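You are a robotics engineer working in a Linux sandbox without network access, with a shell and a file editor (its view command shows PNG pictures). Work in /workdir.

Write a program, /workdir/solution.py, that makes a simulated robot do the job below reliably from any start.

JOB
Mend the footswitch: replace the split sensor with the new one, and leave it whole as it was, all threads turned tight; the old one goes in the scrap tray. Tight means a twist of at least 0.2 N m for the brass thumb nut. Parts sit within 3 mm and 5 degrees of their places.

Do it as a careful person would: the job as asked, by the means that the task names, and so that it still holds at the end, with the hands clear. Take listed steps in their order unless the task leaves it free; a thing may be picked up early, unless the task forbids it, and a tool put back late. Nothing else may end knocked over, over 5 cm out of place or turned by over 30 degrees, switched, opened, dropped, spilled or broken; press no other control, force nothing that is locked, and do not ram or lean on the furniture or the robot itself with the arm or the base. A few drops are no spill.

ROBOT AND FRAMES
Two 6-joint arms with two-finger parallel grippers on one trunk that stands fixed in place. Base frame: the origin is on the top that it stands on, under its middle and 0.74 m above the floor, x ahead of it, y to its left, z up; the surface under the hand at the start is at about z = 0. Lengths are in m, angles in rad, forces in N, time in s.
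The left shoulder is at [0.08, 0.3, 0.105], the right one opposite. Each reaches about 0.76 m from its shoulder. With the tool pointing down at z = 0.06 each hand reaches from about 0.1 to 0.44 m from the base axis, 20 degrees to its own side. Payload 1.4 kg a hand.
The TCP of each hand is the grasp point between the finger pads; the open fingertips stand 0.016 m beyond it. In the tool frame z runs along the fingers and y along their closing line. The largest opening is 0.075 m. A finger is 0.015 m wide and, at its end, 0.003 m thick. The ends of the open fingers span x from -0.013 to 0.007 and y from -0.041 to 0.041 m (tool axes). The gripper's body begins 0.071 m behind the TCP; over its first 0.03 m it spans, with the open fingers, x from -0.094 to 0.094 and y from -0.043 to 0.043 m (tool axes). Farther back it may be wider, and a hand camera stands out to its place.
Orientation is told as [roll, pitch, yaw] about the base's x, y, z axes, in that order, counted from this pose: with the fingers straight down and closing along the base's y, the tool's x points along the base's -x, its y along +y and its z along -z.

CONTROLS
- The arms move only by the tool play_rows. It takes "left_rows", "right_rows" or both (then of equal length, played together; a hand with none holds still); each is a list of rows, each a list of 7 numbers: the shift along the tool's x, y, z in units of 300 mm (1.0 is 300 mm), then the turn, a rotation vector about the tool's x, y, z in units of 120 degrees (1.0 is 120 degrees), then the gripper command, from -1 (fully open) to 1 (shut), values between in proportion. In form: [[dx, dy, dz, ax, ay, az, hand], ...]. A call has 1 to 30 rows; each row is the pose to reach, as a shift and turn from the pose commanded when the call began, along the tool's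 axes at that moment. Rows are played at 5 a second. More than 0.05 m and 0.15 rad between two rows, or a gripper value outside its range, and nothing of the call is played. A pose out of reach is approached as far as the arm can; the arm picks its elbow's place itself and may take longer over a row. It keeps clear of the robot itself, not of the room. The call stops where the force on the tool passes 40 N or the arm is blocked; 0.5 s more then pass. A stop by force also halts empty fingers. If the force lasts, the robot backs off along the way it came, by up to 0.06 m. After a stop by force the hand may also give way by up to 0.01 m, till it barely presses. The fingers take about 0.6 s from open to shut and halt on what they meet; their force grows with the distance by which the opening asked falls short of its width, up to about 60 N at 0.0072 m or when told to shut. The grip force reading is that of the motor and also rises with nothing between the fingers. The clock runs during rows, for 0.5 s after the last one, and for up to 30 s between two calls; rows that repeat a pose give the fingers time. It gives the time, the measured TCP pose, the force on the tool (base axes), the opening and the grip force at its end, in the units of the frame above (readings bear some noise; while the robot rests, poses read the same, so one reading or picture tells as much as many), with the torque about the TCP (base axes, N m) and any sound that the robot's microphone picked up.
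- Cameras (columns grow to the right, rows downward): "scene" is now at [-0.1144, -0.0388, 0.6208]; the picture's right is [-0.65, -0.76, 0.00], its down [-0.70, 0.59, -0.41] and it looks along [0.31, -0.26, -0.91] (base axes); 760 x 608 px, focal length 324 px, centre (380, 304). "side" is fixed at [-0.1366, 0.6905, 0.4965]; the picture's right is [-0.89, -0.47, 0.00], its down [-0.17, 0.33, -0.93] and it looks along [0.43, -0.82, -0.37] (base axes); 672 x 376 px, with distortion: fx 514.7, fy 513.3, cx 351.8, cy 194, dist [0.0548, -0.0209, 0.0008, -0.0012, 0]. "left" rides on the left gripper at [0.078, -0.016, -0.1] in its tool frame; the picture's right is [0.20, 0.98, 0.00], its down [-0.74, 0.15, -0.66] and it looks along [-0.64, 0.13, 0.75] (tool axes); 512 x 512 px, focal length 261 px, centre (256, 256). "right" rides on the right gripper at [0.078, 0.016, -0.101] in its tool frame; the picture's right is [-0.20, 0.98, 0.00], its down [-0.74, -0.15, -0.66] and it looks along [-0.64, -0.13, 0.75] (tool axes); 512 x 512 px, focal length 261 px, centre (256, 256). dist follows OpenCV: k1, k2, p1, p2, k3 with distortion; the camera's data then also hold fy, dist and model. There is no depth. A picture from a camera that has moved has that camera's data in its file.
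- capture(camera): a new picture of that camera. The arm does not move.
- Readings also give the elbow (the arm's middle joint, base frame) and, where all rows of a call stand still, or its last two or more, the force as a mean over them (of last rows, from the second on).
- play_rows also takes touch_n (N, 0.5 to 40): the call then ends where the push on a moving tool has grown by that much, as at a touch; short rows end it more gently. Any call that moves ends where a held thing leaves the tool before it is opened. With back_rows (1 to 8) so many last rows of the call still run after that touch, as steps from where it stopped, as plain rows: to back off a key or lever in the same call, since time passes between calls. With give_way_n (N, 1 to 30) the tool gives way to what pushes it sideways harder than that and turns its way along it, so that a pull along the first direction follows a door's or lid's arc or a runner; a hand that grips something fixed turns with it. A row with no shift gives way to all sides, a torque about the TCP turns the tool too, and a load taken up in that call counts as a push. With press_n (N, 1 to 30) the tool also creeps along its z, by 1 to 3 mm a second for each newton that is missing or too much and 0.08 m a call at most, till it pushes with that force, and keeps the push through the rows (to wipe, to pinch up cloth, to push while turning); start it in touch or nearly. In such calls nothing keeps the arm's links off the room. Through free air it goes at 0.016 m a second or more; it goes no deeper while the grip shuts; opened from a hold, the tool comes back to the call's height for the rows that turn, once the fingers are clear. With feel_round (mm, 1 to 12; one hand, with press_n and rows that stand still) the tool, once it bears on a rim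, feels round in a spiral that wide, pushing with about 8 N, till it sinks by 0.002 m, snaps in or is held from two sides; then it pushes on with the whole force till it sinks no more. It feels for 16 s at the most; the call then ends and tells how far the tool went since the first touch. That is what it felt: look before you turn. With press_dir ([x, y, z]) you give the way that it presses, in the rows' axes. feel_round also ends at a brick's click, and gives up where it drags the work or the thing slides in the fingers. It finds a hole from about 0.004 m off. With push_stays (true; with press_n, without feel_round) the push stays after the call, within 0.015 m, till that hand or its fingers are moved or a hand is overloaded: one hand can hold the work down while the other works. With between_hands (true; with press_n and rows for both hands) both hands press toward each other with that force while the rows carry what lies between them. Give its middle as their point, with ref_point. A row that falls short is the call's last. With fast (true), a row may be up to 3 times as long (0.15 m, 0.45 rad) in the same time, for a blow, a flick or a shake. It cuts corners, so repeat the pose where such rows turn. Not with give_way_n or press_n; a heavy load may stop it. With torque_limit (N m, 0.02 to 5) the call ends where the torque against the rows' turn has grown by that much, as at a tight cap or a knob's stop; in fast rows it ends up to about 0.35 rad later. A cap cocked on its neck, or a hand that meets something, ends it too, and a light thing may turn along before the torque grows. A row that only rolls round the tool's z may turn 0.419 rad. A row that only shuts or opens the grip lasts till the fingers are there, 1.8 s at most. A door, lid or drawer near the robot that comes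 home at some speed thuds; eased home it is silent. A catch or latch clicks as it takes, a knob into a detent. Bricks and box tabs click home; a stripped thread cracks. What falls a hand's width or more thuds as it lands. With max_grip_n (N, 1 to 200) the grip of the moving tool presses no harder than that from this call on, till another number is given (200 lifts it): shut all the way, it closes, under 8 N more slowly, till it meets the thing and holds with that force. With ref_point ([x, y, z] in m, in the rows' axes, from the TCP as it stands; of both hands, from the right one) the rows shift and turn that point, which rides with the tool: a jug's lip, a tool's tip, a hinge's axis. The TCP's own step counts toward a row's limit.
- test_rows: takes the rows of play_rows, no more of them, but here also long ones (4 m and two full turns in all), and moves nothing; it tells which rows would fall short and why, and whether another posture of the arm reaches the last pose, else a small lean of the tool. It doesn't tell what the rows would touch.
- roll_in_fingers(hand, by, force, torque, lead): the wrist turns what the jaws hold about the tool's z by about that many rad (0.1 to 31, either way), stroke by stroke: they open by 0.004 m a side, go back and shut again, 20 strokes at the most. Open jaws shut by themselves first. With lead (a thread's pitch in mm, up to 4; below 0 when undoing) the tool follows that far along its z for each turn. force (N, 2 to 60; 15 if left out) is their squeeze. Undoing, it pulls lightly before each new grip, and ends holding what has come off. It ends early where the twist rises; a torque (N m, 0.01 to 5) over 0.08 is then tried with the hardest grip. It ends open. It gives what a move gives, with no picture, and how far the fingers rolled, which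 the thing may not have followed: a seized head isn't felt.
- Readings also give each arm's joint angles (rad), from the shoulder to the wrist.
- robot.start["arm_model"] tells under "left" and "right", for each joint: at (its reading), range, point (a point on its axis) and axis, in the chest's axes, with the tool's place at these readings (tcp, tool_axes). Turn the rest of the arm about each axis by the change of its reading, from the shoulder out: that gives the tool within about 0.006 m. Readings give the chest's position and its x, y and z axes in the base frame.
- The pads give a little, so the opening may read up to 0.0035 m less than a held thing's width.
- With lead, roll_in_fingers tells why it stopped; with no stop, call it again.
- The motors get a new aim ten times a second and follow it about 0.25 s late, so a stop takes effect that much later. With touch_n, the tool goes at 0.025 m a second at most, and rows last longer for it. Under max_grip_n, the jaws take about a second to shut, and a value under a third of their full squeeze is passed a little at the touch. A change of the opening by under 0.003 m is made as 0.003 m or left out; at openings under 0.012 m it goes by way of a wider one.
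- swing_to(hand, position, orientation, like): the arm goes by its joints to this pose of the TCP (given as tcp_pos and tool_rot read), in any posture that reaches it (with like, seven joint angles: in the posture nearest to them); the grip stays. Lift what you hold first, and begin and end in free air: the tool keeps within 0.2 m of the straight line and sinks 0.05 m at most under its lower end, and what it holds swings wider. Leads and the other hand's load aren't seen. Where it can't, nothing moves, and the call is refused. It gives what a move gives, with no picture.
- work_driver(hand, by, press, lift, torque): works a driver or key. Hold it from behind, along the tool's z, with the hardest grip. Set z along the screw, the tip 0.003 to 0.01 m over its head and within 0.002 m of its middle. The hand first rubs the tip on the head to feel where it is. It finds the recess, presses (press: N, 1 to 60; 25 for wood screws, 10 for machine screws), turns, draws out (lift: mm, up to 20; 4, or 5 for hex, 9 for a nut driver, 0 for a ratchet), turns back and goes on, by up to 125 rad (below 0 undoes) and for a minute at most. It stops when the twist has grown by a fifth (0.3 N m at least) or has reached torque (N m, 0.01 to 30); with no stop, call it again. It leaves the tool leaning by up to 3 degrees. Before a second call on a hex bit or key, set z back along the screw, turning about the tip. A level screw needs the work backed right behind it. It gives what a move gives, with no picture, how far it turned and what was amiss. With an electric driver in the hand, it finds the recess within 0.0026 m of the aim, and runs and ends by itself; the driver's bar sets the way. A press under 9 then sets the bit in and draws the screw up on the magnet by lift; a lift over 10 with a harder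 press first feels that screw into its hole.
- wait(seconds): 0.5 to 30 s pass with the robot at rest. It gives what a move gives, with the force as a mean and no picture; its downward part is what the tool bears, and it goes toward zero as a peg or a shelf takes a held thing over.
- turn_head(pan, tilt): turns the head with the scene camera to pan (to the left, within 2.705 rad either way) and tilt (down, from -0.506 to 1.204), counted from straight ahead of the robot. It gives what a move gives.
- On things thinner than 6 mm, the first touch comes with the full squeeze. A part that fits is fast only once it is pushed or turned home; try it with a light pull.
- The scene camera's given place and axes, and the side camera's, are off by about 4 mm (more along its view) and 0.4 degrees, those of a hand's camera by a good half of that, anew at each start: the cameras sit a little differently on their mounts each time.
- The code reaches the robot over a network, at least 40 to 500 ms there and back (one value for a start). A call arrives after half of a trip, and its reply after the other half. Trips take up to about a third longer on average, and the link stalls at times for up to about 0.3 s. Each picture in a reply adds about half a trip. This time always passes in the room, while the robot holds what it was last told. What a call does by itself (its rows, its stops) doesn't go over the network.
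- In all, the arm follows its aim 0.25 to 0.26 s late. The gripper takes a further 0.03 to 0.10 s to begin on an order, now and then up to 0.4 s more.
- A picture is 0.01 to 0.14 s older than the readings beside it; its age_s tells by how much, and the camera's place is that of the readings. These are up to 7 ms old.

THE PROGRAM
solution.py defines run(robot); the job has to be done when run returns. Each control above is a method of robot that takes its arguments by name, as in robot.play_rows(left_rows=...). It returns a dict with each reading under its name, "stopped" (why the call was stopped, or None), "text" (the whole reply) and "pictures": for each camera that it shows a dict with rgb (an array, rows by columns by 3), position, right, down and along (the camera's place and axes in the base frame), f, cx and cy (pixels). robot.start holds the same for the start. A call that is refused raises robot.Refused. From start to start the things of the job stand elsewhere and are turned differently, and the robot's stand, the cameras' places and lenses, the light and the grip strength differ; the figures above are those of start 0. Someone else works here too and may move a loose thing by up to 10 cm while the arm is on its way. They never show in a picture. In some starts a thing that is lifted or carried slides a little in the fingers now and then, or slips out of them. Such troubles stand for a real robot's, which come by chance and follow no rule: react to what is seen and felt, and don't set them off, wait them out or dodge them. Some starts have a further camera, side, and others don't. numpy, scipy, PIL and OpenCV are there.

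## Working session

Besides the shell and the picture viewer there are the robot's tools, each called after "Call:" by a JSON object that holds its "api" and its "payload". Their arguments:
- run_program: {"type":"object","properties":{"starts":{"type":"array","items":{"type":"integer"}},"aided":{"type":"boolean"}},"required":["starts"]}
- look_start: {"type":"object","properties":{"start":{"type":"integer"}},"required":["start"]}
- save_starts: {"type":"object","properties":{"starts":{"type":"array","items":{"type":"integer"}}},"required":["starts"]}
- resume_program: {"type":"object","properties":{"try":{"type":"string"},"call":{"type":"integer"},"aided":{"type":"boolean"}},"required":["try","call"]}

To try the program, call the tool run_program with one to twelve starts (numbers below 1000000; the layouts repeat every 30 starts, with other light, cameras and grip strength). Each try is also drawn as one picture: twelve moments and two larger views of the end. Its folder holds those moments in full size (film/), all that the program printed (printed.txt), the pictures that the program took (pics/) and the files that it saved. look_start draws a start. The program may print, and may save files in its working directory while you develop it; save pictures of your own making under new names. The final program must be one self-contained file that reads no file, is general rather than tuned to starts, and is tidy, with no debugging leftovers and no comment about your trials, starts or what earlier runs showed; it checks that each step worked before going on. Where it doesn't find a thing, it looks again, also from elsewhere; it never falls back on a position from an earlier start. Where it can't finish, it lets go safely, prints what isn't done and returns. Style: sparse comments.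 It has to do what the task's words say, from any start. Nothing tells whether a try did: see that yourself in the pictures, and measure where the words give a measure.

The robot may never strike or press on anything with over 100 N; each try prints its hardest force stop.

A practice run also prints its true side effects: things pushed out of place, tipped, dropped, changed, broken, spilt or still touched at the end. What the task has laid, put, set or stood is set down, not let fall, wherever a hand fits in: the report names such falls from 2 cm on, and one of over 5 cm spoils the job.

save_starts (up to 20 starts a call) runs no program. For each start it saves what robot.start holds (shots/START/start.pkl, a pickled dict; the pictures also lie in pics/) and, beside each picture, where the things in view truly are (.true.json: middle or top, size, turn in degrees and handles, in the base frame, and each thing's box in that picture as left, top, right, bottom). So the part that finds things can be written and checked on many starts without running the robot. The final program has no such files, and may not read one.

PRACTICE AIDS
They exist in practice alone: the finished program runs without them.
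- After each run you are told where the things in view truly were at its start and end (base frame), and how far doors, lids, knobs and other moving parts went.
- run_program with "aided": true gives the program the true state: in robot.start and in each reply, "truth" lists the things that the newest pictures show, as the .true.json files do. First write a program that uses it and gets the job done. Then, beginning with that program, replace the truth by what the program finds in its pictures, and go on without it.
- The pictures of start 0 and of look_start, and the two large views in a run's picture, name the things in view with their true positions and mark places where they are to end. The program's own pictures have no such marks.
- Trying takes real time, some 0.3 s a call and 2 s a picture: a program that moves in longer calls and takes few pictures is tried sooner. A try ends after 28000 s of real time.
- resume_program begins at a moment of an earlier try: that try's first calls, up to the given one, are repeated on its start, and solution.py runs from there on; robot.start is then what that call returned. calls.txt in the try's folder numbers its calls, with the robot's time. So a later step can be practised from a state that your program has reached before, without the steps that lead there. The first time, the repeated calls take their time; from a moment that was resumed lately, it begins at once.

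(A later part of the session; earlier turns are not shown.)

```bash
cd /workdir; cat src/d_arm.py; cat src/dev.py
```

```text
# ---------------------------------------------------------------- an arm with its camera

class Arm:
    """One arm. Poses are true ones in the mount's frame; the joints' errors are learnt by eye."""

    FRICTION = np.array([0.0055, 0.007, 0.007, 0.004, 0.005, 0.0055])
    PLAY = np.array([0.003, 0.002, 0.002, 0.003, 0.003, 0.003])

    def __init__(self, robot, hand, things):
        self.robot, self.hand, self.things, self.mount = robot, hand, things, np.eye(4)
        model = robot.start["arm_model"][hand]
        chest = np.array(robot.start["chest position"])
        self.moving = [i for i, axis in enumerate(model["axis"]) if any(axis)]
        self.home, self.limits, self.points, self.axes = (
            np.array(model[key], float)[self.moving] for key in ("at", "range", "point", "axis"))
        self.points += chest
        self.axes /= norm(self.axes, axis=1, keepdims=True)
        self.tool = pose(Rotation.from_matrix(np.array(model["tool_axes"]).T).as_matrix(), model["tcp"] + chest)
        self.read(robot.start)
        self.aim = self.q.copy()
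        self.opening, self.load, self.held = OPEN, None, None
        self.woken = self.sighted = False
        self.eye = inv(self.fk(self.q)) @ Picture(robot.start["pictures"][hand]).pose
        # Unknowns: six joint offsets, the mount's x, y and yaw, and six joints' play at present.
        self.errors = np.zeros(15)
        self.spread = np.diag(np.r_[[0.04] * 6, 0.01, 0.01, 0.03, self.PLAY] ** 2)
        self.seen_at = self.q.copy()

    def fk(self, q, jacobian=False):
        T, axes, points = np.eye(4), [], []
        for axis, point, angle in zip(self.axes, self.points, q - self.home):
            axes.append(T[:3, :3] @ axis)
            points.append(apply(T, point))
            R = rodrigues(axis * angle)
            T = T @ pose(R, point - R @ point)
        T = T @ self.tool
        if jacobian:
            return T, np.c_[np.cross(axes, T[:3, 3] - points), axes].T
        return T

    def ik(self, T, q):
        """Joint angles near q for a pose in the base frame, or None."""
        for _ in range(40):
            now, J = self.fk(q, True)
            miss = np.r_[T[:3, 3] - now[:3, 3], untwist(pose(T[:3, :3] @ now[:3, :3].T))[3:]]
            if abs(miss).max() < 2e-6:
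                return q
            step = np.linalg.solve(J.T @ J + 1e-6 * np.eye(6), J.T @ miss)
            q = q + step / max(1, abs(step).max() / 0.4)
        return None

    def read(self, reply):
        self.reply = reply
        turn = Rotation.from_euler("xyz", reply[self.hand + "_tool_rot"]).as_matrix() @ DOWN
        rough = np.array(reply[self.hand + "_joint angles"])[self.moving]
        q = self.ik(pose(turn, reply[self.hand + "_tcp_pos"]), rough)
        self.q = rough if q is None else q
        self.width = reply[self.hand + "_width"]
        return reply

    def base(self, errors=None):
        """The mount's frame in the base frame."""
        e = self.errors if errors is None else errors
        return self.mount @ level(e[6], e[7], 0, e[8])

    def where(self, q=None, errors=None):
        e = self.errors if errors is None else errors
        return inv(self.base(e)) @ self.fk((self.q if q is None else q) + e[:6] + e[9:])

    def joints_for(self, T, near=None, margin=0.03):
        """The readings at which the tool truly is at T, or None if it is out of reach."""
        T = self.base() @ T
        if near is None:
            near = np.array([0, 0.3, 1.6, 1.2, 1.57, 0])
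            out = self.outward(T[:3, 3] - 0.044 * T[:3, 0])
            azimuth = np.arctan2(out[1], out[0])
            near[0] = azimuth * self.axes[0, 2]
            near[5] = wrap(heading(T) - azimuth) * np.sign(self.axes[5, 2])
        q = self.ik(T, near)
        if q is None:
            return None
        q = q - self.errors[:6] - self.errors[9:]
        return q if (q > self.limits[:, 0] + margin).all() and (q < self.limits[:, 1] - margin).all() else None

    def play(self, path, widths=None, **options):
        """Commands these joint angles, one row for each, with one opening or one for each row."""
        widths = np.broadcast_to(self.opening if widths is None else widths, len(path))
        origin = inv(self.fk(self.aim))
        steps = [untwist(origin @ self.fk(q)) for q in path]
        rows = [np.r_[s[:3] / 0.3, s[3:] / np.radians(120), 1 - 2 * w / OPEN].tolist() for s, w in zip(steps, widths)]
        reply = self.read(self.robot.play_rows(**{self.hand + "_rows": rows}, **options))
        self.aim, self.opening = path[-1].copy(), widths[-1]
        halted = reply["stopped"] or any("out of reach" in key for key in reply)
        note("play", self, len(rows), options)  # dev
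        if halted:
            self.restart()
        if self.load and not self.grips():
            raise Mishap("the %s slipped out" % self.load.name)
        if halted:
            raise Mishap("the %s arm was stopped" % self.hand)

    def restart(self):
        """After a stop the commanded pose is unknown, so the arm is told to be where it is."""
        self.aim = self.q.copy()
        with contextlib.suppress(self.robot.Refused):
            self.read(self.robot.swing_to(
                hand=self.hand, position=self.reply[self.hand + "_tcp_pos"],
                orientation=self.reply[self.hand + "_tool_rot"], like=self.reply[self.hand + "_joint angles"]))
            note("play", self, 0, "restart")  # dev

    def against_friction(self, path, insist=False):
        """Leads each joint by its friction in the way that it last has to go; with insist, by its lag if that is more."""
        led, at, way = [], self.q, np.zeros(6)
        for q in path:
            moves = abs(q - at) > 0.0015
            way, at = np.where(moves, np.sign(q - at), way), np.where(moves, q, at)
            led.append(q + way * np.clip(insist * way * (self.aim - self.q), self.FRICTION, 0.02))
        return led

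    def move(self, T, opening=None, pace=0.03, insist=False):
        """Moves to the true pose T by at most pace a row, in a straight line unless that passes the arm's foot."""
        goal = self.joints_for(T, margin=0.01)
        if goal is None:
            raise Mishap("a pose is out of the %s arm's reach" % self.hand)
        a, b = self.fk(self.aim), self.fk(goal)
        turn = (goal - self.aim)[[0, 5]] @ np.sign(self.axes[[0, 5], 2])
        turn += wrap(heading(b) - heading(a) - turn)
        tilt = untwist(inv(level(0, 0, 0, turn) @ a) @ b)[3:]
        count = int(np.ceil(max(1, norm(b[:3, 3] - a[:3, 3]) / pace, (abs(turn) + norm(tilt)) / 0.12)))
        nearest = min(norm(self.outward(a[:3, 3])), norm(self.outward(b[:3, 3])), 0.18)
        path, q = [], self.aim
        for s in np.arange(1, count + 1) / count:
            R = rodrigues([0, 0, s * turn]) @ a[:3, :3] @ rodrigues(s * tilt)
            point = a[:3, 3] + s * (b[:3, 3] - a[:3, 3])
            point[:2] += self.outward(point) * max(0, nearest / norm(self.outward(point)) - 1)
            q = self.ik(pose(R, point), q)
            if q is None:
                raise Mishap("a path is out of the %s arm's reach" % self.hand)
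            q = np.clip(q, self.limits[:, 0] + 0.01, self.limits[:, 1] - 0.01)
            path.append(q)
        path = self.against_friction(path, insist)
        for k in range(0, count, 28):
            self.play(path[k:k + 28], opening)

    def travel(self, T, opening=None):
        """Goes to T over whatever stands on the mount."""
        now = self.where()
        if apart(now, T) > 0.008 or abs(wrap(heading(now) - heading(T))) > 0.15:
            height = 0.078
            if self.load:
                height = CARRY + now[2, 3] - apply(now @ self.held, self.load.ends)[:, 2].min()
            self.rise(height)
            if T[2, 3] < height - 0.003:
                self.move(raised(T, height), opening)
        self.move(T, opening, pace=0.03 if apart(self.where(), T) > 0.008 else 0.015)

    def hover(self, T, opening=None):
        """Goes to T, over the mount, and makes sure of it by a look."""
        for _ in range(3):
            self.travel(T, opening)
            picture = self.look()
            if picture.mounted and apart(self.where(), T) < 0.008:
                return picture
        raise Mishap("the %s hand has lost sight of the footswitch" % self.hand)

    def rise(self, height=0.08):
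        now = self.where()
        if now[2, 3] < height - 0.003:
            self.move(raised(now, height), pace=0.012)

    def outward(self, point):
        """The level way from the arm's foot to a point of the base frame."""
        return point[:2] - self.points[0, :2]

    def reaches(self, T):
        """Whether the hand gets to T, and over it, and keeps clear of the arm's foot."""
        tool = self.base() @ T
        out = self.outward(tool[:3, 3])
        turn = abs(wrap(heading(tool) - np.arctan2(out[1], out[0])))
        if norm(out) < 0.128 + 0.016 * turn or norm(self.outward((tool @ self.eye)[:3, 3])) < 0.096:
            return False
        return all(self.joints_for(raised(T, z), margin=0.06) is not None for z in (T[2, 3], 0.08))

    def rest_pose(self, radius=0.22):
        """The hand drawn in towards its shoulder, on the side away from the other arm."""
        x, y, _ = self.points[0]
        azimuth = np.sign(y) * 0.3
        return inv(self.base()) @ downward(x + radius * np.cos(azimuth), y + radius * np.sin(azimuth), 0.125, azimuth)

    def yaw_range(self, x, y, z):
        """How far the hand, pointing down at this place, can be turned either way."""
        out = self.outward(apply(self.base(), [x, y, z]))
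        middle = np.arctan2(out[1], out[0]) - heading(self.base())
        ends = []
        for way in (-1, 1):
            turn = 1.0
            while turn < 2.2 and self.joints_for(downward(x, y, z, middle + way * (turn + 0.05)), margin=0.05) is not None:
                turn += 0.05
            ends.append(middle + way * turn)
        return ends

    def arc(self, x, y, z0, z1, yaw0, yaw1, rate=0.42):
        """Joint angles that turn the hand about the upright line through x, y, easing in and out."""
        count = int(np.ceil(abs(yaw1 - yaw0) / rate)) + 1
        steps = np.minimum(1, np.minimum(np.arange(count) + 1, count - np.arange(count)) / 2)
        path = [self.joints_for(downward(x, y, z0 + s * (z1 - z0), yaw0 + s * (yaw1 - yaw0)), margin=0.02)
                for s in np.cumsum(steps) / steps.sum()]
        if any(q is None for q in path):
            raise Mishap("the %s hand cannot turn there" % self.hand)
        return path

    def stroke(self, y, z0, z1, yaw0, yaw1, squeeze, back=True, **options):
        """Grips a nut and turns it; with back, lets go and turns the hand back."""
        path = self.arc(0, y, z0, z1, yaw0, yaw1)
        count = len(path)
        path = self.against_friction(path + (self.arc(0, y, z1, z1, yaw1, yaw0) if back else []))
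        path = [self.aim] + path[:count] + [path[count - 1]] * 2 * back + path[count:]
        widths = [squeeze if k <= count + 1 else CLEAR for k in range(len(path))]
        self.play(path, widths, fast=True, **options)

    def twist(self):
        return self.reply[self.hand + "_ft_torque"][2]

    def grip(self, opening):
        self.play([self.aim], opening)

    def grips(self):
        return self.reply[self.hand + "_gripper_force"] > 4 and self.width > self.opening + 0.0007

    def take(self, part, T):
        """Notes that the shut fingers hold a part that lay at T."""
        if not self.grips() or abs(self.width + 0.0015 - part.width) > 0.0028:
            raise Mishap("the fingers missed the %s" % part.name)
        picture = self.look()
        along, up = (inv(self.where() @ inv(part.hold)) @ T)[1:3, 3]
        self.load, self.held = part, inv(part.hold) @ shift(0, along, up)
        loose = (0.001, 0.002, 0.0003, 0.003, 0.003, 0) if part.round else (0.001, 0.002, 0.002, 0.03, 0.01, 0.01)
        return self.see_load(picture, loose)

    def see_load(self, picture, loose=(0.0005, 0.001, 0.0001, 0.001, 0.001, 0.002)):
        """Measures how the part lies in the fingers, and gives its pose."""
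        part, tool = self.load, self.where()
        T, share = refine(picture, tool @ self.held, loose, part.stages(5, 3, 2, 2))
        slid, better = refine(picture, tool @ self.held, (0.001, 0.003 if part.round else 0.005, 0.004, 0.1, 0.01, 0.01),
                              part.stages(14, 9, 5, 3, 2, 2))
        if better > share + 0.15:
            T, share = slid, better
        if share > 0.35:
            self.held = inv(tool) @ T
        note("  held", inv(part.hold @ self.held), round(share, 2), tool @ self.held)  # dev
        return tool @ self.held

    def let_go(self):
        """Opens the fingers and gives the place of what they held."""
        part, T = self.load, self.where() @ self.held
        self.load = None
        self.grip(part.width + 0.013)
        return T

    def snap(self):
        picture = Picture(self.robot.capture(camera=self.hand)["pictures"][self.hand])
        to_camera = inv(self.eye)
        picture.pose = self.where() @ self.eye
        picture.cover(to_camera, HAND_BODY)
        for side in (1, -1):
            corners = finger_outline(self.width, side)
            picture.cover(to_camera, corners[:5])
            root = corners[5] + [0, 0.02 * side, -0.03]
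            picture.cover(to_camera, [corners[0], corners[4], corners[5], root, root - [0, 0.035 * side, 0]])
        return picture

    def calibrate_eye(self):
        """Finds the camera's true place on the hand from the outline of the open fingers."""
        picture = Picture(self.robot.capture(camera=self.hand)["pictures"][self.hand])
        outlines = [Edges(finger_outline(self.width, side)[::-side], "dark", 3, step=0.002, closed=False)
                    for side in (1, -1)]
        x, _, good, seen = fit(picture, lambda x: inv(self.eye @ twist(x)), np.diag(np.repeat([0.003, 0.003], 3) ** 2),
                               [(outlines, reach) for reach in (14, 9, 5, 3, 2, 2)])
        note("eye", x, good, seen)  # dev
        if good > 0.5 * seen:
            self.eye = self.eye @ twist(x)
        return good > 0.5 * seen

    def learn(self, picture, stages, T=np.eye(4), loose=(0,) * 6, moved=None):
        """Corrects the arm's errors by a part that lies within loose of T. Gives the part's pose, or None.

        moved is the mount's rough pose, if it is not where it was thought to be.
        """
        start = np.zeros(21)
        if moved is not None:
            start[6:9] = *moved[:2, 3], heading(moved)
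        turned = abs(self.q - self.seen_at)
        drift = np.r_[[0.004 * norm(turned)] * 6, [0.0002 + norm(start[6:8]) + 0.2 * abs(start[8])] * 3,
                      self.PLAY * (0.3 + np.minimum(1, turned / 0.006))]
        drift[8] *= 4
        spread = block_diag(self.spread + np.diag(drift ** 2), np.diag(np.maximum(loose, 1e-6) ** 2))

        def place(x):
            return inv(self.where(errors=self.errors + x[:15]) @ self.eye) @ T @ twist(x[15:])

        x, spread, good, seen = fit(picture, place, spread, stages, start)
        note("sight", self, x[:15], good, seen)  # dev
        if good < max(40, (0.4 if moved is None else 0.5) * seen):
            return None
        self.errors += x[:15]
        self.spread, self.seen_at = spread[:15, :15], self.q.copy()
        picture.pose = self.where() @ self.eye
        return T @ twist(x[15:])

    def solids(self, but=None):
        """The parts of the job as boxes, where they are thought to be."""
        places = {**self.things, self.load: self.where() @ self.held} if self.load else self.things
        return [(T, box) for part, T in places.items() if T is not None and part not in (but, TRAY) for box in part.boxes]

    def look(self):
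        """Takes a picture and, where it shows the mount, corrects the arm's errors by it."""
        picture = self.snap()
        hidden = picture.hidden.copy()
        if self.load:
            picture.cover(inv(self.eye) @ self.held, self.load.corners, 3)

        def sight(*reaches, moved=None):
            eye = apply(inv(shift() if moved is None else moved), picture.pose[:3, 3])
            patch, *edges = (outline.seen_from(eye, self.solids()) for outline in (LABEL_PATCH, *MOUNT.edges))
            stages = [([patch], reach) for reach in reaches] + [(edges, reach) for reach in (10, 6, 4, 2, 2)[not reaches:]]
            return self.learn(picture, stages, moved=moved) is not None

        if norm(self.q - self.seen_at) > 0.5:
            picture.mounted = self.sighted and (sight(16, 10) or sight() or sight(40, 25, 15))
        else:
            picture.mounted = self.sighted and (sight() or sight(20, 10) or sight(40, 25, 15))
        if not picture.mounted:
            T, share = spot(picture, MOUNT, (0, 0, 0), 0.13, np.radians(np.arange(-44, 45, 4)))
            picture.mounted = share > 0.25 and sight(40, 25, 15, 10, moved=T)
        self.sighted |= picture.mounted
        picture.hidden = hidden
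        keep(self, picture)  # dev
        return picture

import pickle, os
np.set_printoptions(precision=2, suppress=True, linewidth=200)
KEPT = []
import builtins
_log = open('log.txt', 'w')
def print(*a):
    builtins.print(*a, file=_log, flush=True)
    if str(a[0]).startswith(('MISHAP', 'Stopped', 'The hands')): builtins.print(*a)
def fmt(T):
    e = Rotation.from_matrix(T[:3, :3] @ (DOWN if T[2, 2] < 0 else np.eye(3))).as_euler('xyz')
    return '[%.1f %.1f %.1f|%.1f %.1f %.1f]' % (*(T[:3, 3] * 1000), *np.degrees(e))
def note(kind, *a):
    if kind == 'MISHAP':
        import traceback; print('MISHAP', *a); print(traceback.format_exc()[-500:])
    elif kind == 'play':
        s = a[0]; r = s.reply
        print('  %.0fs play' % r['time'], s.hand[0], a[1], a[2] or '', fmt(s.where()), 'aim-q', ((s.aim - s.q) * 1000).round(), 'w%.1f' % (s.width * 1000), 'F', r[s.hand + '_wrist_force'], 'M', r[s.hand + '_ft_torque'][2], 'G', r[s.hand + '_gripper_force'], r['stopped'] or '', extra(r))
    elif kind == 'sight':
        s = a[0]; print('  sight', fmt(s.where(errors=s.errors + a[1])), 'was', fmt(s.where()), a[2:])
    else:
        print(kind, *[fmt(x) if isinstance(x, np.ndarray) and x.shape == (4, 4) else x * 1000 if isinstance(x, np.ndarray) else x for x in a])
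def extra(r):
    return [l for l in r['text'].split('\n') if not l.startswith(('time', 'left_', 'right_', 'chest', 'head pan', 'left joints allow', 'right joints allow'))] or ''
def keep(arm, picture):
    n = len(KEPT); KEPT.append(n)
    os.makedirs('k', exist_ok=True)
    pickle.dump(dict(rgb=picture.rgb.astype(np.uint8), pose=picture.pose, eye=arm.eye, q=arm.q, width=arm.width, errors=arm.errors.copy(), hand=arm.hand, time=arm.reply['time'], mounted=picture.mounted, hidden=picture.hidden, f=picture.f, truth=getattr(arm.robot, 'last_truth', None), base=arm.base(), at={p.name: T for p, T in arm.things.items()}, held=arm.held, load=arm.load and arm.load.name), open('k%03d.pkl' % n, 'wb'))
    print('  pic', n, truths(arm))
def truths(arm):
    out = []
    for t in getattr(arm.robot, 'last_truth', []):
        if t['name'] in ('sensor', 'split sensor', 'red pressure bar', 'brass thumb nut', 'sensor mount') and (t['foot_top_z'][1] > 0.05 or t['tilt']):
            out.append('%s %s yaw %s tilt %s z %s' % (t['name'], t['centre'], t['yaw'], t['tilt'], t['foot_top_z']))
    return '; '.join(out)
def truth(robot, reply, name):
    return [t for t in reply['truth'] if t['name'] == name]

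class Counting:
    def __init__(self, robot, n=0):
        self._r, self.n = robot, n
    def __getattr__(self, name):
        a = getattr(self._r, name)
        if not callable(a) or name == 'Refused':
            return a
        def f(**k):
            self.n += 1
            r = a(**k)
            if 'truth' in r: self.last_truth = r['truth']
            return r
        return f
import time as _time
_T0 = _time.time()
SHORT = dict(zip(["find the footswitch", "take off the left nut", "take off the right nut", "take off the bar", "scrap the split sensor", "fit the new sensor", "put back the bar", "put back and tighten the left nut", "put back and tighten the right nut"], "survey undo0 undo1 baroff scrap new baron nut0 nut1".split()))
def checkpoint(job, name):
    name = SHORT.get(name, name)
    arms = [{k: v for k, v in a.__dict__.items() if k not in ('robot', 'things')} for a in job.arms]
    for a in arms: a['load'] = a['load'] and a['load'].name
    for a in arms: a['reply'] = {k: v for k, v in a['reply'].items() if k != 'pictures'}
    pickle.dump(({p.name: T for p, T in job.at.items()}, job.head, arms, job.robot.n), open('cp_%s.pkl' % name, 'wb'))
    print('=== checkpoint', name, 'call', job.robot.n, 'sim', max(a['reply']['time'] for a in arms), 'real %.0f' % (_time.time() - _T0))
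    return name == STOP
def restore(robot, path):
    at, head, arms, n = pickle.load(open(path, 'rb'))
    parts = {p.name: p for p in (*NUTS, BAR, NEW, OLD, TRAY)}
    job = Job.__new__(Job); job.robot = Counting(robot, n); job.arms = []; job.head = head
    job.at = {parts[k]: T for k, T in at.items()}
    for a in arms:
        arm = Arm.__new__(Arm); arm.__dict__.update(a); arm.robot = job.robot; arm.things = job.at; arm.load = parts.get(a['load']); job.arms.append(arm)
    job.arm = job.arms[0]
    return job
def dev_begin(job, robot, steps):
    if RESUME:
        return restore(robot, '/workdir/runs/%s/cp_%s.pkl' % RESUME), steps[[SHORT[s[0]] for s in steps].index(RESUME[1]) + 1:]
    return Job(Counting(robot)), steps
```

```bash
cd /workdir; cat -n src/e_job.py | sed -n 1,270p
```

```text
     1	
     2	
     3	# ---------------------------------------------------------------- the job
     4	
     5	class Job:
     6	    def __init__(self, robot):
     7	        self.robot = robot
     8	        self.head = robot.start["pictures"]["scene"]["position"]
     9	        self.at = {BAR: shift(z=BAR_REST), OLD: shift(z=SEAT), NEW: None, TRAY: None,
    10	                   **{nut: shift(0, y, NUT_REST) for nut, y in STUDS_OF.items()}}
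    11	        self.arms = [Arm(robot, hand, self.at) for hand in ("left", "right")]
    12	        self.arm = self.arms[0]
    13	
    14	    # ------------------------------------------------------------ finding things
    15	
    16	    def overview(self, target):
    17	        """A picture from the head, turned towards a point of the base frame."""
    18	        towards = target - np.array(self.head)
    19	        tilt = np.arctan2(-towards[2], norm(towards[:2]))
    20	        self.robot.turn_head(pan=float(np.arctan2(towards[1], towards[0])), tilt=float(np.clip(tilt, 0, 1.2)))
    21	        return Picture(self.robot.capture(camera="scene")["pictures"]["scene"])
    22	
    23	    def survey(self):
    24	        """Finds the footswitch and what belongs to it, and makes the nearer arm ready."""
    25	        picture = Picture(self.robot.start["pictures"]["scene"])
    26	        mount, share = spot(picture, MOUNT, (0.25, 0, 0), 0.5)
    27	        for y in (-0.3, 0.3, 0):
    28	            if share > 0.35:
    29	                break
    30	            for arm in self.arms:
    31	                if arm.points[0, 1] * y > 0:
    32	                    arm.move(arm.rest_pose(0.16))
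    33	            other = self.overview(np.array([0.25, y, 0]))
    34	            T, more = spot(other, MOUNT, (0.25, y, 0), 0.4)
    35	            if more > share:
    36	                picture, mount, share = other, T, more
    37	        if share < 0.2:
    38	            raise Trouble("the footswitch is not to be seen")
    39	        picture.pose = inv(mount) @ picture.pose
    40	        for part in (NEW, TRAY):
    41	            self.at[part] = self.spot(picture, part, np.eye(4), 0.5)
    42	        for arm in self.arms:
    43	            arm.mount = mount
    44	        self.arms.sort(key=lambda arm: norm(arm.points[0, :2] - mount[:2, 3]))
    45	        self.arm = self.arms[0]
    46	        self.use(self.arm)
    47	
    48	    def use(self, arm):
    49	        """Clears the way for an arm; before its first work it looks at its fingers and at the mount."""
    50	        for idle in self.arms:
    51	            if idle is not arm and idle.woken and apart(idle.where(), idle.rest_pose()) > 0.03:
    52	                idle.travel(idle.rest_pose())
    53	        if arm.woken:
    54	            return
    55	        arm.move(arm.rest_pose(), OPEN)
    56	        shoulder = apply(inv(arm.base()), arm.points[0])[:2]
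    57	        outward, distance = np.arctan2(-shoulder[1], -shoulder[0]), norm(shoulder)
    58	        x, y = shoulder * (1 - min(distance, 0.33) / distance)
    59	        sightings, calibrated = 0, False
    60	        for turn, z in ((0, 0.125), (0.9, 0.1), (-0.9, 0.1), (0.4, 0.125), (-0.4, 0.11)):
    61	            arm.move(downward(x, y, z, outward + turn))
    62	            calibrated = calibrated or arm.calibrate_eye()
    63	            sightings += arm.look().mounted
    64	            if calibrated and sightings >= (1 if arm is self.arm else 3):
    65	                break
    66	        if arm is self.arm and not sightings:
    67	            raise Trouble("the %s hand does not see the footswitch" % arm.hand)
    68	        arm.woken = True
    69	
    70	    def floor(self, x, y):
    71	        if abs(x) < 0.055 and abs(y) < 0.13:
    72	            return PLATE_TOP
    73	        return TRAY_FLOOR if self.in_tray([(x, y, 0)]) else 0.0
    74	
    75	    def in_tray(self, points):
    76	        tray = self.at[TRAY]
    77	        return tray is not None and (abs(apply(inv(tray), points)[:, :2]) < TRAY.size[:2]).all()
    78	
    79	    def spot(self, picture, part, around, radius):
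    80	        """A part's rough pose, turned as near as can be to around; look-alikes are left out."""
    81	        hidden, view = picture.hidden.copy(), inv(picture.pose)
    82	        if part is NEW:
    83	            picture.cover(view, LABEL, 3)
    84	        if part in NUTS or part is TRAY:
    85	            for nut in NUTS:
    86	                if nut is not part and apart(self.at[nut], around) > 0.02:
    87	                    picture.cover(view @ self.at[nut], nut.corners * 0.9, 1)
    88	        T, share = spot(picture, part, around[:3, 3], radius)
    89	        picture.hidden = hidden
    90	        if share < (0.3 if part in (OLD, TRAY) else 0.45):
    91	            return None
    92	        return level(*T[:3, 3], heading(around) + (0 if part.round else wrap(heading(T) - heading(around), np.pi)))
    93	
    94	    def height_on_stud(self, picture, nut, y, z):
    95	        T, share = refine(picture, shift(0, y, z), (0.0004, 0.0004, 0.003, 0, 0, 0), nut.stages(7, 4, 2, 2))
    96	        return T[2, 3] if share > 0.4 and NUT_REST - 0.002 < T[2, 3] < STUD_TOP else None
    97	
    98	    def locate(self, arm, part, guess, picture=None):
    99	        """A part's pose as the hand's camera sees it near guess, or None."""
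   100	        picture = picture or arm.look()
   101	        for y in STUDS * part.round:
   102	            z = apart(guess, shift(0, y)) < 0.01 and self.height_on_stud(picture, part, y, min(guess[2, 3], NUT_FREE))
   103	            if z:
   104	                return level(0, y, z, heading(guess))
   105	        T = self.spot(picture, part, guess, 0.025)
   106	        if T is None or apart(T, guess) > 0.02:
   107	            T = self.spot(picture, part, guess, 0.12)
   108	        if T is None:
   109	            return None
   110	        spin = 0 if part.round else 0.05
   111	        free, share = refine(picture, T, (0.006, 0.006, 0.012, 0.08, 0.08 if part.round else 0.02, spin),
   112	                             part.stages(12, 8, 5, 3, 2, 2))
   113	        if share < 0.3:
   114	            return None
   115	        floor = self.floor(*free[:2, 3])
   116	        z = min([floor] + [SEAT, BAR_REST, NUT_REST] * (floor == PLATE_TOP), key=lambda z: abs(z - free[2, 3]))
   117	        if not picture.mounted and part is NEW and lean(free) < 0.12:
   118	            flat = arm.learn(picture, part.stages(12, 8, 5, 3, 2, 2), flattened(T, z), (0.01, 0.01, 0, 0, 0, 0.05))
   119	            return free if flat is None else flat
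   120	        if abs(z - free[2, 3]) < 0.004 and lean(free) < 0.1:
   121	            flat, flat_share = refine(picture, flattened(free, z), (0.004, 0.004, 0, 0, 0, spin), part.stages(6, 3, 2, 2))
   122	            if flat_share > 0.6 * share:
   123	                return flat
   124	        return free
   125	
   126	    def search(self, part, arm):
   127	        """Yields likely places of a part, as seen from the head and then by the hand from further places."""
   128	        last = self.at[part]
   129	        around = np.eye(4) if last is None else flattened(last, 0)
   130	        for offset in (None, (0, 0), (0, 0.15), (0, -0.15), (0.06, 0.3), (0.06, -0.3), (-0.06, 0.07), (0.08, -0.07)):
   131	            pictures = []
   132	            if offset:
   133	                view = self.view_pose(arm, np.clip(around[0, 3] + offset[0], -0.06, 0.04), around[1, 3] + offset[1])
   134	                if view is None:
   135	                    continue
   136	                self.use(arm)
   137	                arm.travel(view, None if arm.load else OPEN)
   138	                pictures.append(arm.look())
   139	            pictures.append(self.overview(apply(arm.base(), around[:3, 3])))
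   140	            pictures[-1].pose = inv(arm.base()) @ pictures[-1].pose
   141	            for picture in pictures:
   142	                T = self.spot(picture, part, around, 0.5 if last is None else 0.3)
   143	                if T is not None:
   144	                    yield raised(T, self.floor(*T[:2, 3]))
   145	
   146	    def view_pose(self, arm, x, y):
   147	        out = np.array([x, y]) - apply(inv(arm.base()), arm.points[0])[:2]
   148	        T = downward(x, y, 0.115, np.arctan2(out[1], out[0]))
   149	        return T if arm.reaches(T) else None
   150	
   151	    # ------------------------------------------------------------ taking and placing
   152	
   153	    def facing(self, arm, part, T, along=0.0):
   154	        """Of the like poses of a part, the one in which the arm holds it best, or None.
   155	
   156	        along is how far from its usual place the part is to be gripped.
   157	        """
   158	        hold = inv(arm.held) if arm.load is part else shift(0, along) @ part.hold
   159	        best, least = None, np.inf
   160	        for turn in np.arange(0, 6.28, np.pi / 12 if part.round else np.pi):
   161	            like = T @ level(0, 0, 0, turn)
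   162	            if arm.reaches(like @ hold):
   163	                cost = abs(arm.joints_for(like @ hold)[5]) + 0.5 * (turn > 0 and not part.round)
   164	                if part.round:
   165	                    fingers = apply(shift(z=0.003) @ like @ hold, finger_points(part.width + 0.012))
   166	                    cost -= 1000 * min(gap(FIXTURES + arm.solids(but=part), fingers).min(), 0.004)
   167	                if cost < least:
   168	                    best, least = like, cost
   169	        return best
   170	
   171	    def grasp(self, part, T, arms):
   172	        """The first arm that can take a part at T, if need be off its middle: arm, pose and offset, or None."""
   173	        for along in part.offsets:
   174	            for arm in arms:
   175	                like = self.facing(arm, part, T, along)
   176	                if like is not None:
   177	                    return arm, like, along
   178	        return None
   179	
   180	    def aside(self, part, arms):
   181	        """A free place for a part that these arms reach."""
   182	        places = [shift(0.08, 0.04), shift(0.13, 0.04)] + [level(0, y, 0, np.pi / 2) for y in (0.19, 0.24, 0.29, -0.17)]
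   183	        if part.round:
   184	            places = [shift(0.037, 1.14 * side * STUDS_OF[part], PLATE_TOP) for side in (1, -1)] + places[2:]
   185	        for T in places:
   186	            points = apply(T, np.linspace(*part.ends, 20))
   187	            gaps = [(abs(apply(inv(place), points)[:, :2]) - other.size[:2]).max(1).min()
   188	                    for other, place in self.at.items() if other is not part and place is not None]
   189	            if min(gaps) > part.size[0] + 0.008 and all(self.facing(arm, part, T) is not None for arm in arms):
   190	                return T
   191	        raise Trouble("there is no free place for the %s" % part.name)
   192	
   193	    def approach(self, part, arm, T, along):
   194	        """Brings the open fingers round a part, by looks on the way down; None if it is not there."""
   195	        opening = CLEAR if part.round else part.width + 0.024
   196	        near = False
   197	        for _ in range(8):
   198	            hold = shift(0, along) @ part.hold
   199	            tool = shift(z=part.size[2] + 0.022 - hold[2, 3]) @ T @ hold
   200	            if not near:
   201	                tool = raised(tool, np.clip(tool[2, 3] + 0.04, 0.085, 0.1))
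   202	                if arm.joints_for(tool) is None:
   203	                    tool = raised(tool, 0.08)
   204	            arm.travel(tool, opening)
   205	            seen = self.locate(arm, part, T)
   206	            if seen is None:
   207	                return None
   208	            astray = abs(apply(inv(T) @ seen, part.ends)[:, :2] - part.ends[:, :2]).max()
   209	            self.at[part] = T = seen
   210	            if astray > 0.02 or apart(arm.where(), T @ hold) > 0.02 or not arm.reaches(T @ hold):
   211	                grasp, near = self.grasp(part, T, [arm]), False
   212	                if grasp is None:
   213	                    raise Mishap("the %s is out of reach" % part.name)
   214	                _, T, along = grasp
   215	            elif near and astray < 0.004:
   216	                arm.move(T @ hold, pace=0.008)
   217	                return T
   218	            else:
   219	                near = True
   220	        return None
   221	
   222	    def pick(self, part, arm):
   223	        """Finds a part and lifts it with this arm; from a place that is awkward for it, the part is first brought nearer."""
   224	        known = [] if self.at[part] is None else [self.at[part]]
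   225	        for T in itertools.chain(known, self.search(part, arm)):
   226	            grasp = self.grasp(part, T, [arm]) or self.grasp(part, T, self.arms)
   227	            if grasp is None:
   228	                continue
   229	            taker = grasp[0]
   230	            self.use(taker)
   231	            T = self.approach(part, *grasp)
   232	            if T is not None:
   233	                taker.grip(part.squeeze)
   234	                taker.take(part, T)
   235	                self.lift(taker)
   236	                if taker is not arm or (part is not OLD and abs((part.hold @ arm.held)[1, 3]) > 0.012):
   237	                    self.put_down(taker, self.aside(part, [taker, arm]))
   238	                    self.pick(part, arm)
   239	                return
   240	        raise Trouble("the %s is not to be found within reach" % part.name)
   241	
   242	    def lift(self, arm):
   243	        """Lifts what the hand holds straight up, and gives its pose."""
   244	        lowest = apply(arm.where() @ arm.held, arm.load.ends)[:, 2].min()
   245	        if lowest < CARRY - 0.002:
   246	            arm.move(shift(z=CARRY - lowest) @ arm.where(), pace=0.006)
   247	        return arm.see_load(arm.look())
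   248	
   249	    def put_down(self, arm, goal):
   250	        """Carries the load over goal, lowers it till it bears, and lets go."""
   251	        part = arm.load
   252	        goal = self.facing(arm, part, goal)
   253	        if goal is None:
   254	            raise Mishap("the %s cannot be put there" % part.name)
   255	        for _ in range(3):
   256	            arm.travel(raised(goal, CARRY) @ inv(arm.held))
   257	            if apart(arm.see_load(arm.look()), goal) < 0.01:
   258	                break
   259	        self.lower(arm, goal)
   260	
   261	    def lower(self, arm, goal):
   262	        part = arm.load
   263	        for above in (0.008, 0.002, -0.003, -0.007, -0.011, -0.015, -0.019):
   264	            tool = shift(z=above) @ goal @ inv(arm.held)
   265	            arm.move(tool, pace=0.012)
   266	            if arm.where()[2, 3] - tool[2, 3] > 0.002 and above < 0.005:
   267	                break
   268	        self.at[part] = flattened(arm.let_go(), goal[2, 3])
   269	        arm.rise()
   270	
```

```bash
cd /workdir; cat -n src/e_job.py | sed -n 270,510p
```

```text
   270	
   271	    def press(self, arm, goal, depth):
   272	        """Lowers the load to depth under goal; where it catches, rubs it round. Tells if it got to goal."""
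   273	        arm.move(shift(z=-depth) @ goal @ inv(arm.held), pace=0.004)
   274	        for radius in (0.002, 0.0035, None):
   275	            T = arm.see_load(arm.look())
   276	            if apply(T, arm.load.ends)[:, 2].mean() < goal[2, 3] + 0.002 or not radius:
   277	                return radius is not None
   278	            tool = shift(z=-depth) @ goal @ inv(arm.held)
   279	            ring = [shift(radius * np.cos(a), radius * np.sin(a)) @ tool for a in np.arange(12) * np.pi / 5] + [tool]
   280	            path = [arm.joints_for(T, margin=0) for T in ring]
   281	            if any(q is None for q in path):
   282	                return False
   283	            arm.play(arm.against_friction(path))
   284	
   285	    def insert(self, arm, goal, entry):
   286	        """Lines the load up over goal, just above the height at which it may catch, and lowers it home."""
   287	        part = arm.load
   288	        goal = self.facing(arm, part, goal)
   289	        if goal is None:
   290	            raise Mishap("the place of the %s is out of reach" % part.name)
   291	        over = raised(goal, entry + 0.004)
   292	        for _ in range(3):
   293	            arm.see_load(arm.hover(raised(goal, CARRY) @ inv(arm.held)))
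   294	            for count in range(6):
   295	                arm.move(over @ inv(arm.held), pace=0.01, insist=count > 0)
   296	                T = arm.see_load(arm.look())
   297	                miss = norm((apply(T, part.ends) - apply(over, part.ends))[:, :2], axis=1).max()
   298	                note("  miss", round(miss * 1000, 2))  # dev
   299	                if miss < 0.0007 + 0.0001 * count:
   300	                    break
   301	            halfway = raised(goal, max(goal[2, 3], entry - 0.005))
   302	            if self.press(arm, halfway, 0.001) and (halfway[2, 3] == goal[2, 3] or self.press(arm, goal, 0.002)):
   303	                self.at[part] = arm.let_go()
   304	                return
   305	        raise Mishap("the %s does not go home" % part.name)
   306	
   307	    def recover(self):
   308	        """Sets down what is still held and lifts the hands."""
   309	        for arm in self.arms:
   310	            if arm.load and arm.grips():
   311	                self.lift(arm)
   312	                self.put_down(arm, self.aside(arm.load, [arm]))
   313	            elif arm.load:
   314	                part, T = arm.load, arm.let_go()
   315	                self.at[part] = flattened(T, self.floor(*T[:2, 3]))
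   316	            elif arm.opening < CLEAR:
   317	                arm.grip(max(CLEAR, arm.width))
   318	            arm.rise()
   319	
   320	    def attempt(self, step, *args):
   321	        """Does a step, beginning it again after each mishap."""
   322	        for count in range(8):
   323	            try:
   324	                if count:
   325	                    self.recover()
   326	                return step(*args)
   327	            except (Mishap, self.robot.Refused) as mishap:
   328	                why = str(mishap)
   329	                note("MISHAP", why)  # dev
   330	        raise Trouble(why)
   331	
   332	    # ------------------------------------------------------------ the nuts
   333	
   334	    def nut_height(self, nut, picture=None):
   335	        """Measures how high a nut sits on its stud; if it is not there, notes where it is."""
   336	        y, z = STUDS_OF[nut], self.at[nut][2, 3]
   337	        z = self.height_on_stud(picture or self.arm.look(), nut, y, z)
   338	        if z is None:
   339	            self.at[nut] = shift(0, y, PLATE_TOP)
   340	            raise Mishap("the %s is not seen on its stud" % nut.name)
   341	        self.at[nut] = shift(0, y, z)
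   342	        return z
   343	
   344	    def on_stud(self, nut):
   345	        T = self.at[nut]
   346	        return apart(T, shift(0, STUDS_OF[nut])) < 0.004 and T[2, 3] > NUT_REST - 0.002
   347	
   348	    def straddle(self, nut, yaw):
   349	        """Puts the open fingers round a nut on its stud, and gives the nut's height."""
   350	        arm, y = self.arm, STUDS_OF[nut]
   351	        self.use(arm)
   352	        z = self.nut_height(nut, arm.hover(downward(0, y, 0.08, yaw), CLEAR))
   353	        arm.move(downward(0, y, z + NUT_GRASP, yaw), pace=0.01)
   354	        return self.nut_height(nut)
   355	
   356	    def take_off(self, nut):
   357	        arm, y = self.arm, STUDS_OF[nut]
   358	        if not self.on_stud(nut):
   359	            return self.set_aside(nut)
   360	        low, high = arm.yaw_range(0, y, 0.055)
   361	        rise = PITCH * (high - low) / (2 * np.pi)
   362	        z = self.straddle(nut, low)
   363	        for count in range(20):
   364	            start = min(z, NUT_FREE)
   365	            if z > NUT_FREE + 0.0001:
   366	                break
   367	            arm.stroke(y, start + NUT_GRASP, start + rise + NUT_GRASP, low, high,
   368	                       HARD if z < NUT_REST + 0.0006 else nut.squeeze)
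   369	            z += rise
   370	            self.at[nut] = shift(0, y, min(z, NUT_FREE))
   371	            if count % 4 == 1 and z < NUT_FREE - 0.0012:
   372	                z = self.nut_height(nut)
   373	        else:
   374	            raise Mishap("the %s does not come up its stud" % nut.name)
   375	        arm.stroke(y, start + NUT_GRASP, start + NUT_GRASP, low, (low + high) / 2, nut.squeeze, back=False)
   376	        arm.take(nut, self.at[nut])
   377	        holding = arm.where()
   378	        if self.lift(arm)[2, 3] < STUD_TOP - 0.001:
   379	            arm.move(holding)
   380	            arm.let_go()
   381	            raise Mishap("the %s is still on its thread" % nut.name)
   382	        self.put_down(arm, self.aside(nut, [arm]))
   383	
   384	    def put_on(self, nut):
   385	        """Starts a nut on its stud, runs it down and turns it tight."""
   386	        arm, y = self.arm, STUDS_OF[nut]
   387	        if not self.on_stud(nut):
   388	            self.pick(nut, arm)
   389	            self.insert(arm, shift(0, y, NUT_FREE), STUD_TOP)
   390	            self.at[nut] = shift(0, y, NUT_FREE)
   391	        low, high = arm.yaw_range(0, y, 0.055)
   392	        drop = PITCH * (high - low) / (2 * np.pi)
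   393	        z = self.straddle(nut, high)
   394	        for count in range(20):
   395	            if z - drop < NUT_REST + 0.0004:
   396	                break
   397	            arm.stroke(y, z + NUT_GRASP - 0.0005, z - drop + NUT_GRASP - 0.0005, high, low, nut.squeeze)
   398	            z -= drop
   399	            self.at[nut] = shift(0, y, z)
   400	            if count % 3 == 1 or z < NUT_REST + 0.002:
   401	                z = self.nut_height(nut)
   402	        else:
   403	            raise Mishap("the %s does not run down its stud" % nut.name)
   404	        self.tighten(y, low, high)
   405	        if self.nut_height(nut) > NUT_REST + 0.001:
   406	            raise Mishap("the %s is tight before it is down" % nut.name)
   407	        arm.rise()
   408	
   409	    def tighten(self, y, low, high):
   410	        """Turns a nut by long steps till it bears, then by short ones till it is tight."""
   411	        arm, z, peak = self.arm, NUT_REST + NUT_GRASP, 0
   412	        for _ in range(5):
   413	            yaw = high - 0.1
   414	            arm.move(downward(0, y, z, yaw))
   415	            friction = np.clip(arm.twist(), 0.04, 0.2)
   416	            arm.grip(HARD)
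   417	            if not arm.grips():
   418	                raise Mishap("the fingers missed a nut")
   419	            while peak < TIGHT and yaw > low + 0.1:
   420	                step = min(0.42 if peak < 0.1 else 0.09, yaw - low)
   421	                arm.stroke(y, z, z, yaw, yaw - step, HARD, back=False)
   422	                yaw, peak = yaw - step, max(peak, arm.twist() - friction)
   423	            arm.grip(CLEAR)
   424	            if peak >= TIGHT:
   425	                return
   426	            arm.play(arm.against_friction(arm.arc(0, y, z, z, yaw, high)), fast=True)
   427	            arm.look()
   428	        raise Mishap("a nut does not get tight")
   429	
   430	    # ------------------------------------------------------------ the other parts
   431	
   432	    def set_aside(self, part):
   433	        self.pick(part, self.arm)
   434	        self.put_down(self.arm, self.aside(part, [self.arm]))
   435	
   436	    def find_tray(self, arm):
   437	        self.at[TRAY] = next(self.search(TRAY, arm), None)
   438	        if self.at[TRAY] is None:
   439	            raise Trouble("the scrap tray is not to be seen")
   440	
   441	    def scrap(self):
   442	        if self.at[TRAY] is None:
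   443	            self.find_tray(self.arm)
   444	        arm = next((arm for arm in self.arms if self.facing(arm, OLD, self.at[TRAY]) is not None), None)
   445	        if arm is None:
   446	            self.at[TRAY] = None
   447	            raise Mishap("the scrap tray is out of reach")
   448	        self.pick(OLD, arm)
   449	        for _ in range(5):
   450	            goal = self.facing(arm, OLD, raised(self.at[TRAY], TRAY_FLOOR))
   451	            if goal is None:
   452	                break
   453	            arm.travel(raised(goal, CARRY) @ inv(arm.held))
   454	            picture = arm.look()
   455	            arm.see_load(picture)
   456	            picture.cover(inv(arm.eye) @ arm.held, OLD.corners)
   457	            tray = self.spot(picture, TRAY, raised(goal, 0), 0.12)
   458	            if tray is None:
   459	                self.find_tray(arm)
   460	                continue
   461	            self.at[TRAY] = tray
   462	            if apart(tray, goal) < 0.012 and abs(wrap(heading(tray) - heading(goal))) < 0.15:
   463	                self.lower(arm, raised(tray, TRAY_FLOOR))
   464	                T = self.locate(arm, OLD, self.at[OLD])
   465	                if T is not None and self.in_tray(apply(T, OLD.ends)):
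   466	                    return
   467	                break
   468	        raise Mishap("the split sensor is not in the tray")
   469	
   470	    def fit_part(self, part, height, entry):
   471	        arm, goal = self.arm, shift(z=height)
   472	        self.pick(part, arm)
   473	        self.insert(arm, goal, entry)
   474	        arm.rise(0.07)
   475	        T = self.locate(arm, part, self.at[part])
   476	        if T is not None:
   477	            self.at[part] = T
   478	        if T is None or norm(abs(apply(T, part.ends)) - abs(apply(goal, part.ends)), axis=1).max() > 0.002:
   479	            raise Mishap("the %s does not sit in its place" % part.name)
   480	
   481	    def retire(self):
   482	        self.recover()
   483	        for arm in self.arms:
   484	            if arm.woken:
   485	                arm.travel(arm.rest_pose(), OPEN)
   486	
   487	
   488	def run(robot):
   489	    job = None if RESUME else Job(robot)
   490	    steps = [("find the footswitch", Job.survey),
   491	             *[("take off the " + nut.name, Job.take_off, nut) for nut in NUTS],
   492	             ("take off the bar", Job.set_aside, BAR),
   493	             ("scrap the split sensor", Job.scrap),
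   494	             ("fit the new sensor", Job.fit_part, NEW, SEAT, CRADLE_TOP),
   495	             ("put back the bar", Job.fit_part, BAR, BAR_REST, STUD_TOP),
   496	             *[("put back and tighten the " + nut.name, Job.put_on, nut) for nut in NUTS]]
   497	    job, steps = dev_begin(job, robot, steps)  # dev
   498	    try:
   499	        while steps:
   500	            job.attempt(steps[0][1], job, *steps[0][2:])
   501	            if checkpoint(job, steps[0][0]): return  # dev
   502	            steps.pop(0)
   503	    except Trouble as why:
   504	        print("Stopped: %s. Not done: %s." % (why, "; ".join(step[0] for step in steps)))
   505	    try:
   506	        job.attempt(job.retire)
   507	    except Trouble as why:
   508	        print("The hands are not clear: %s." % why)
```

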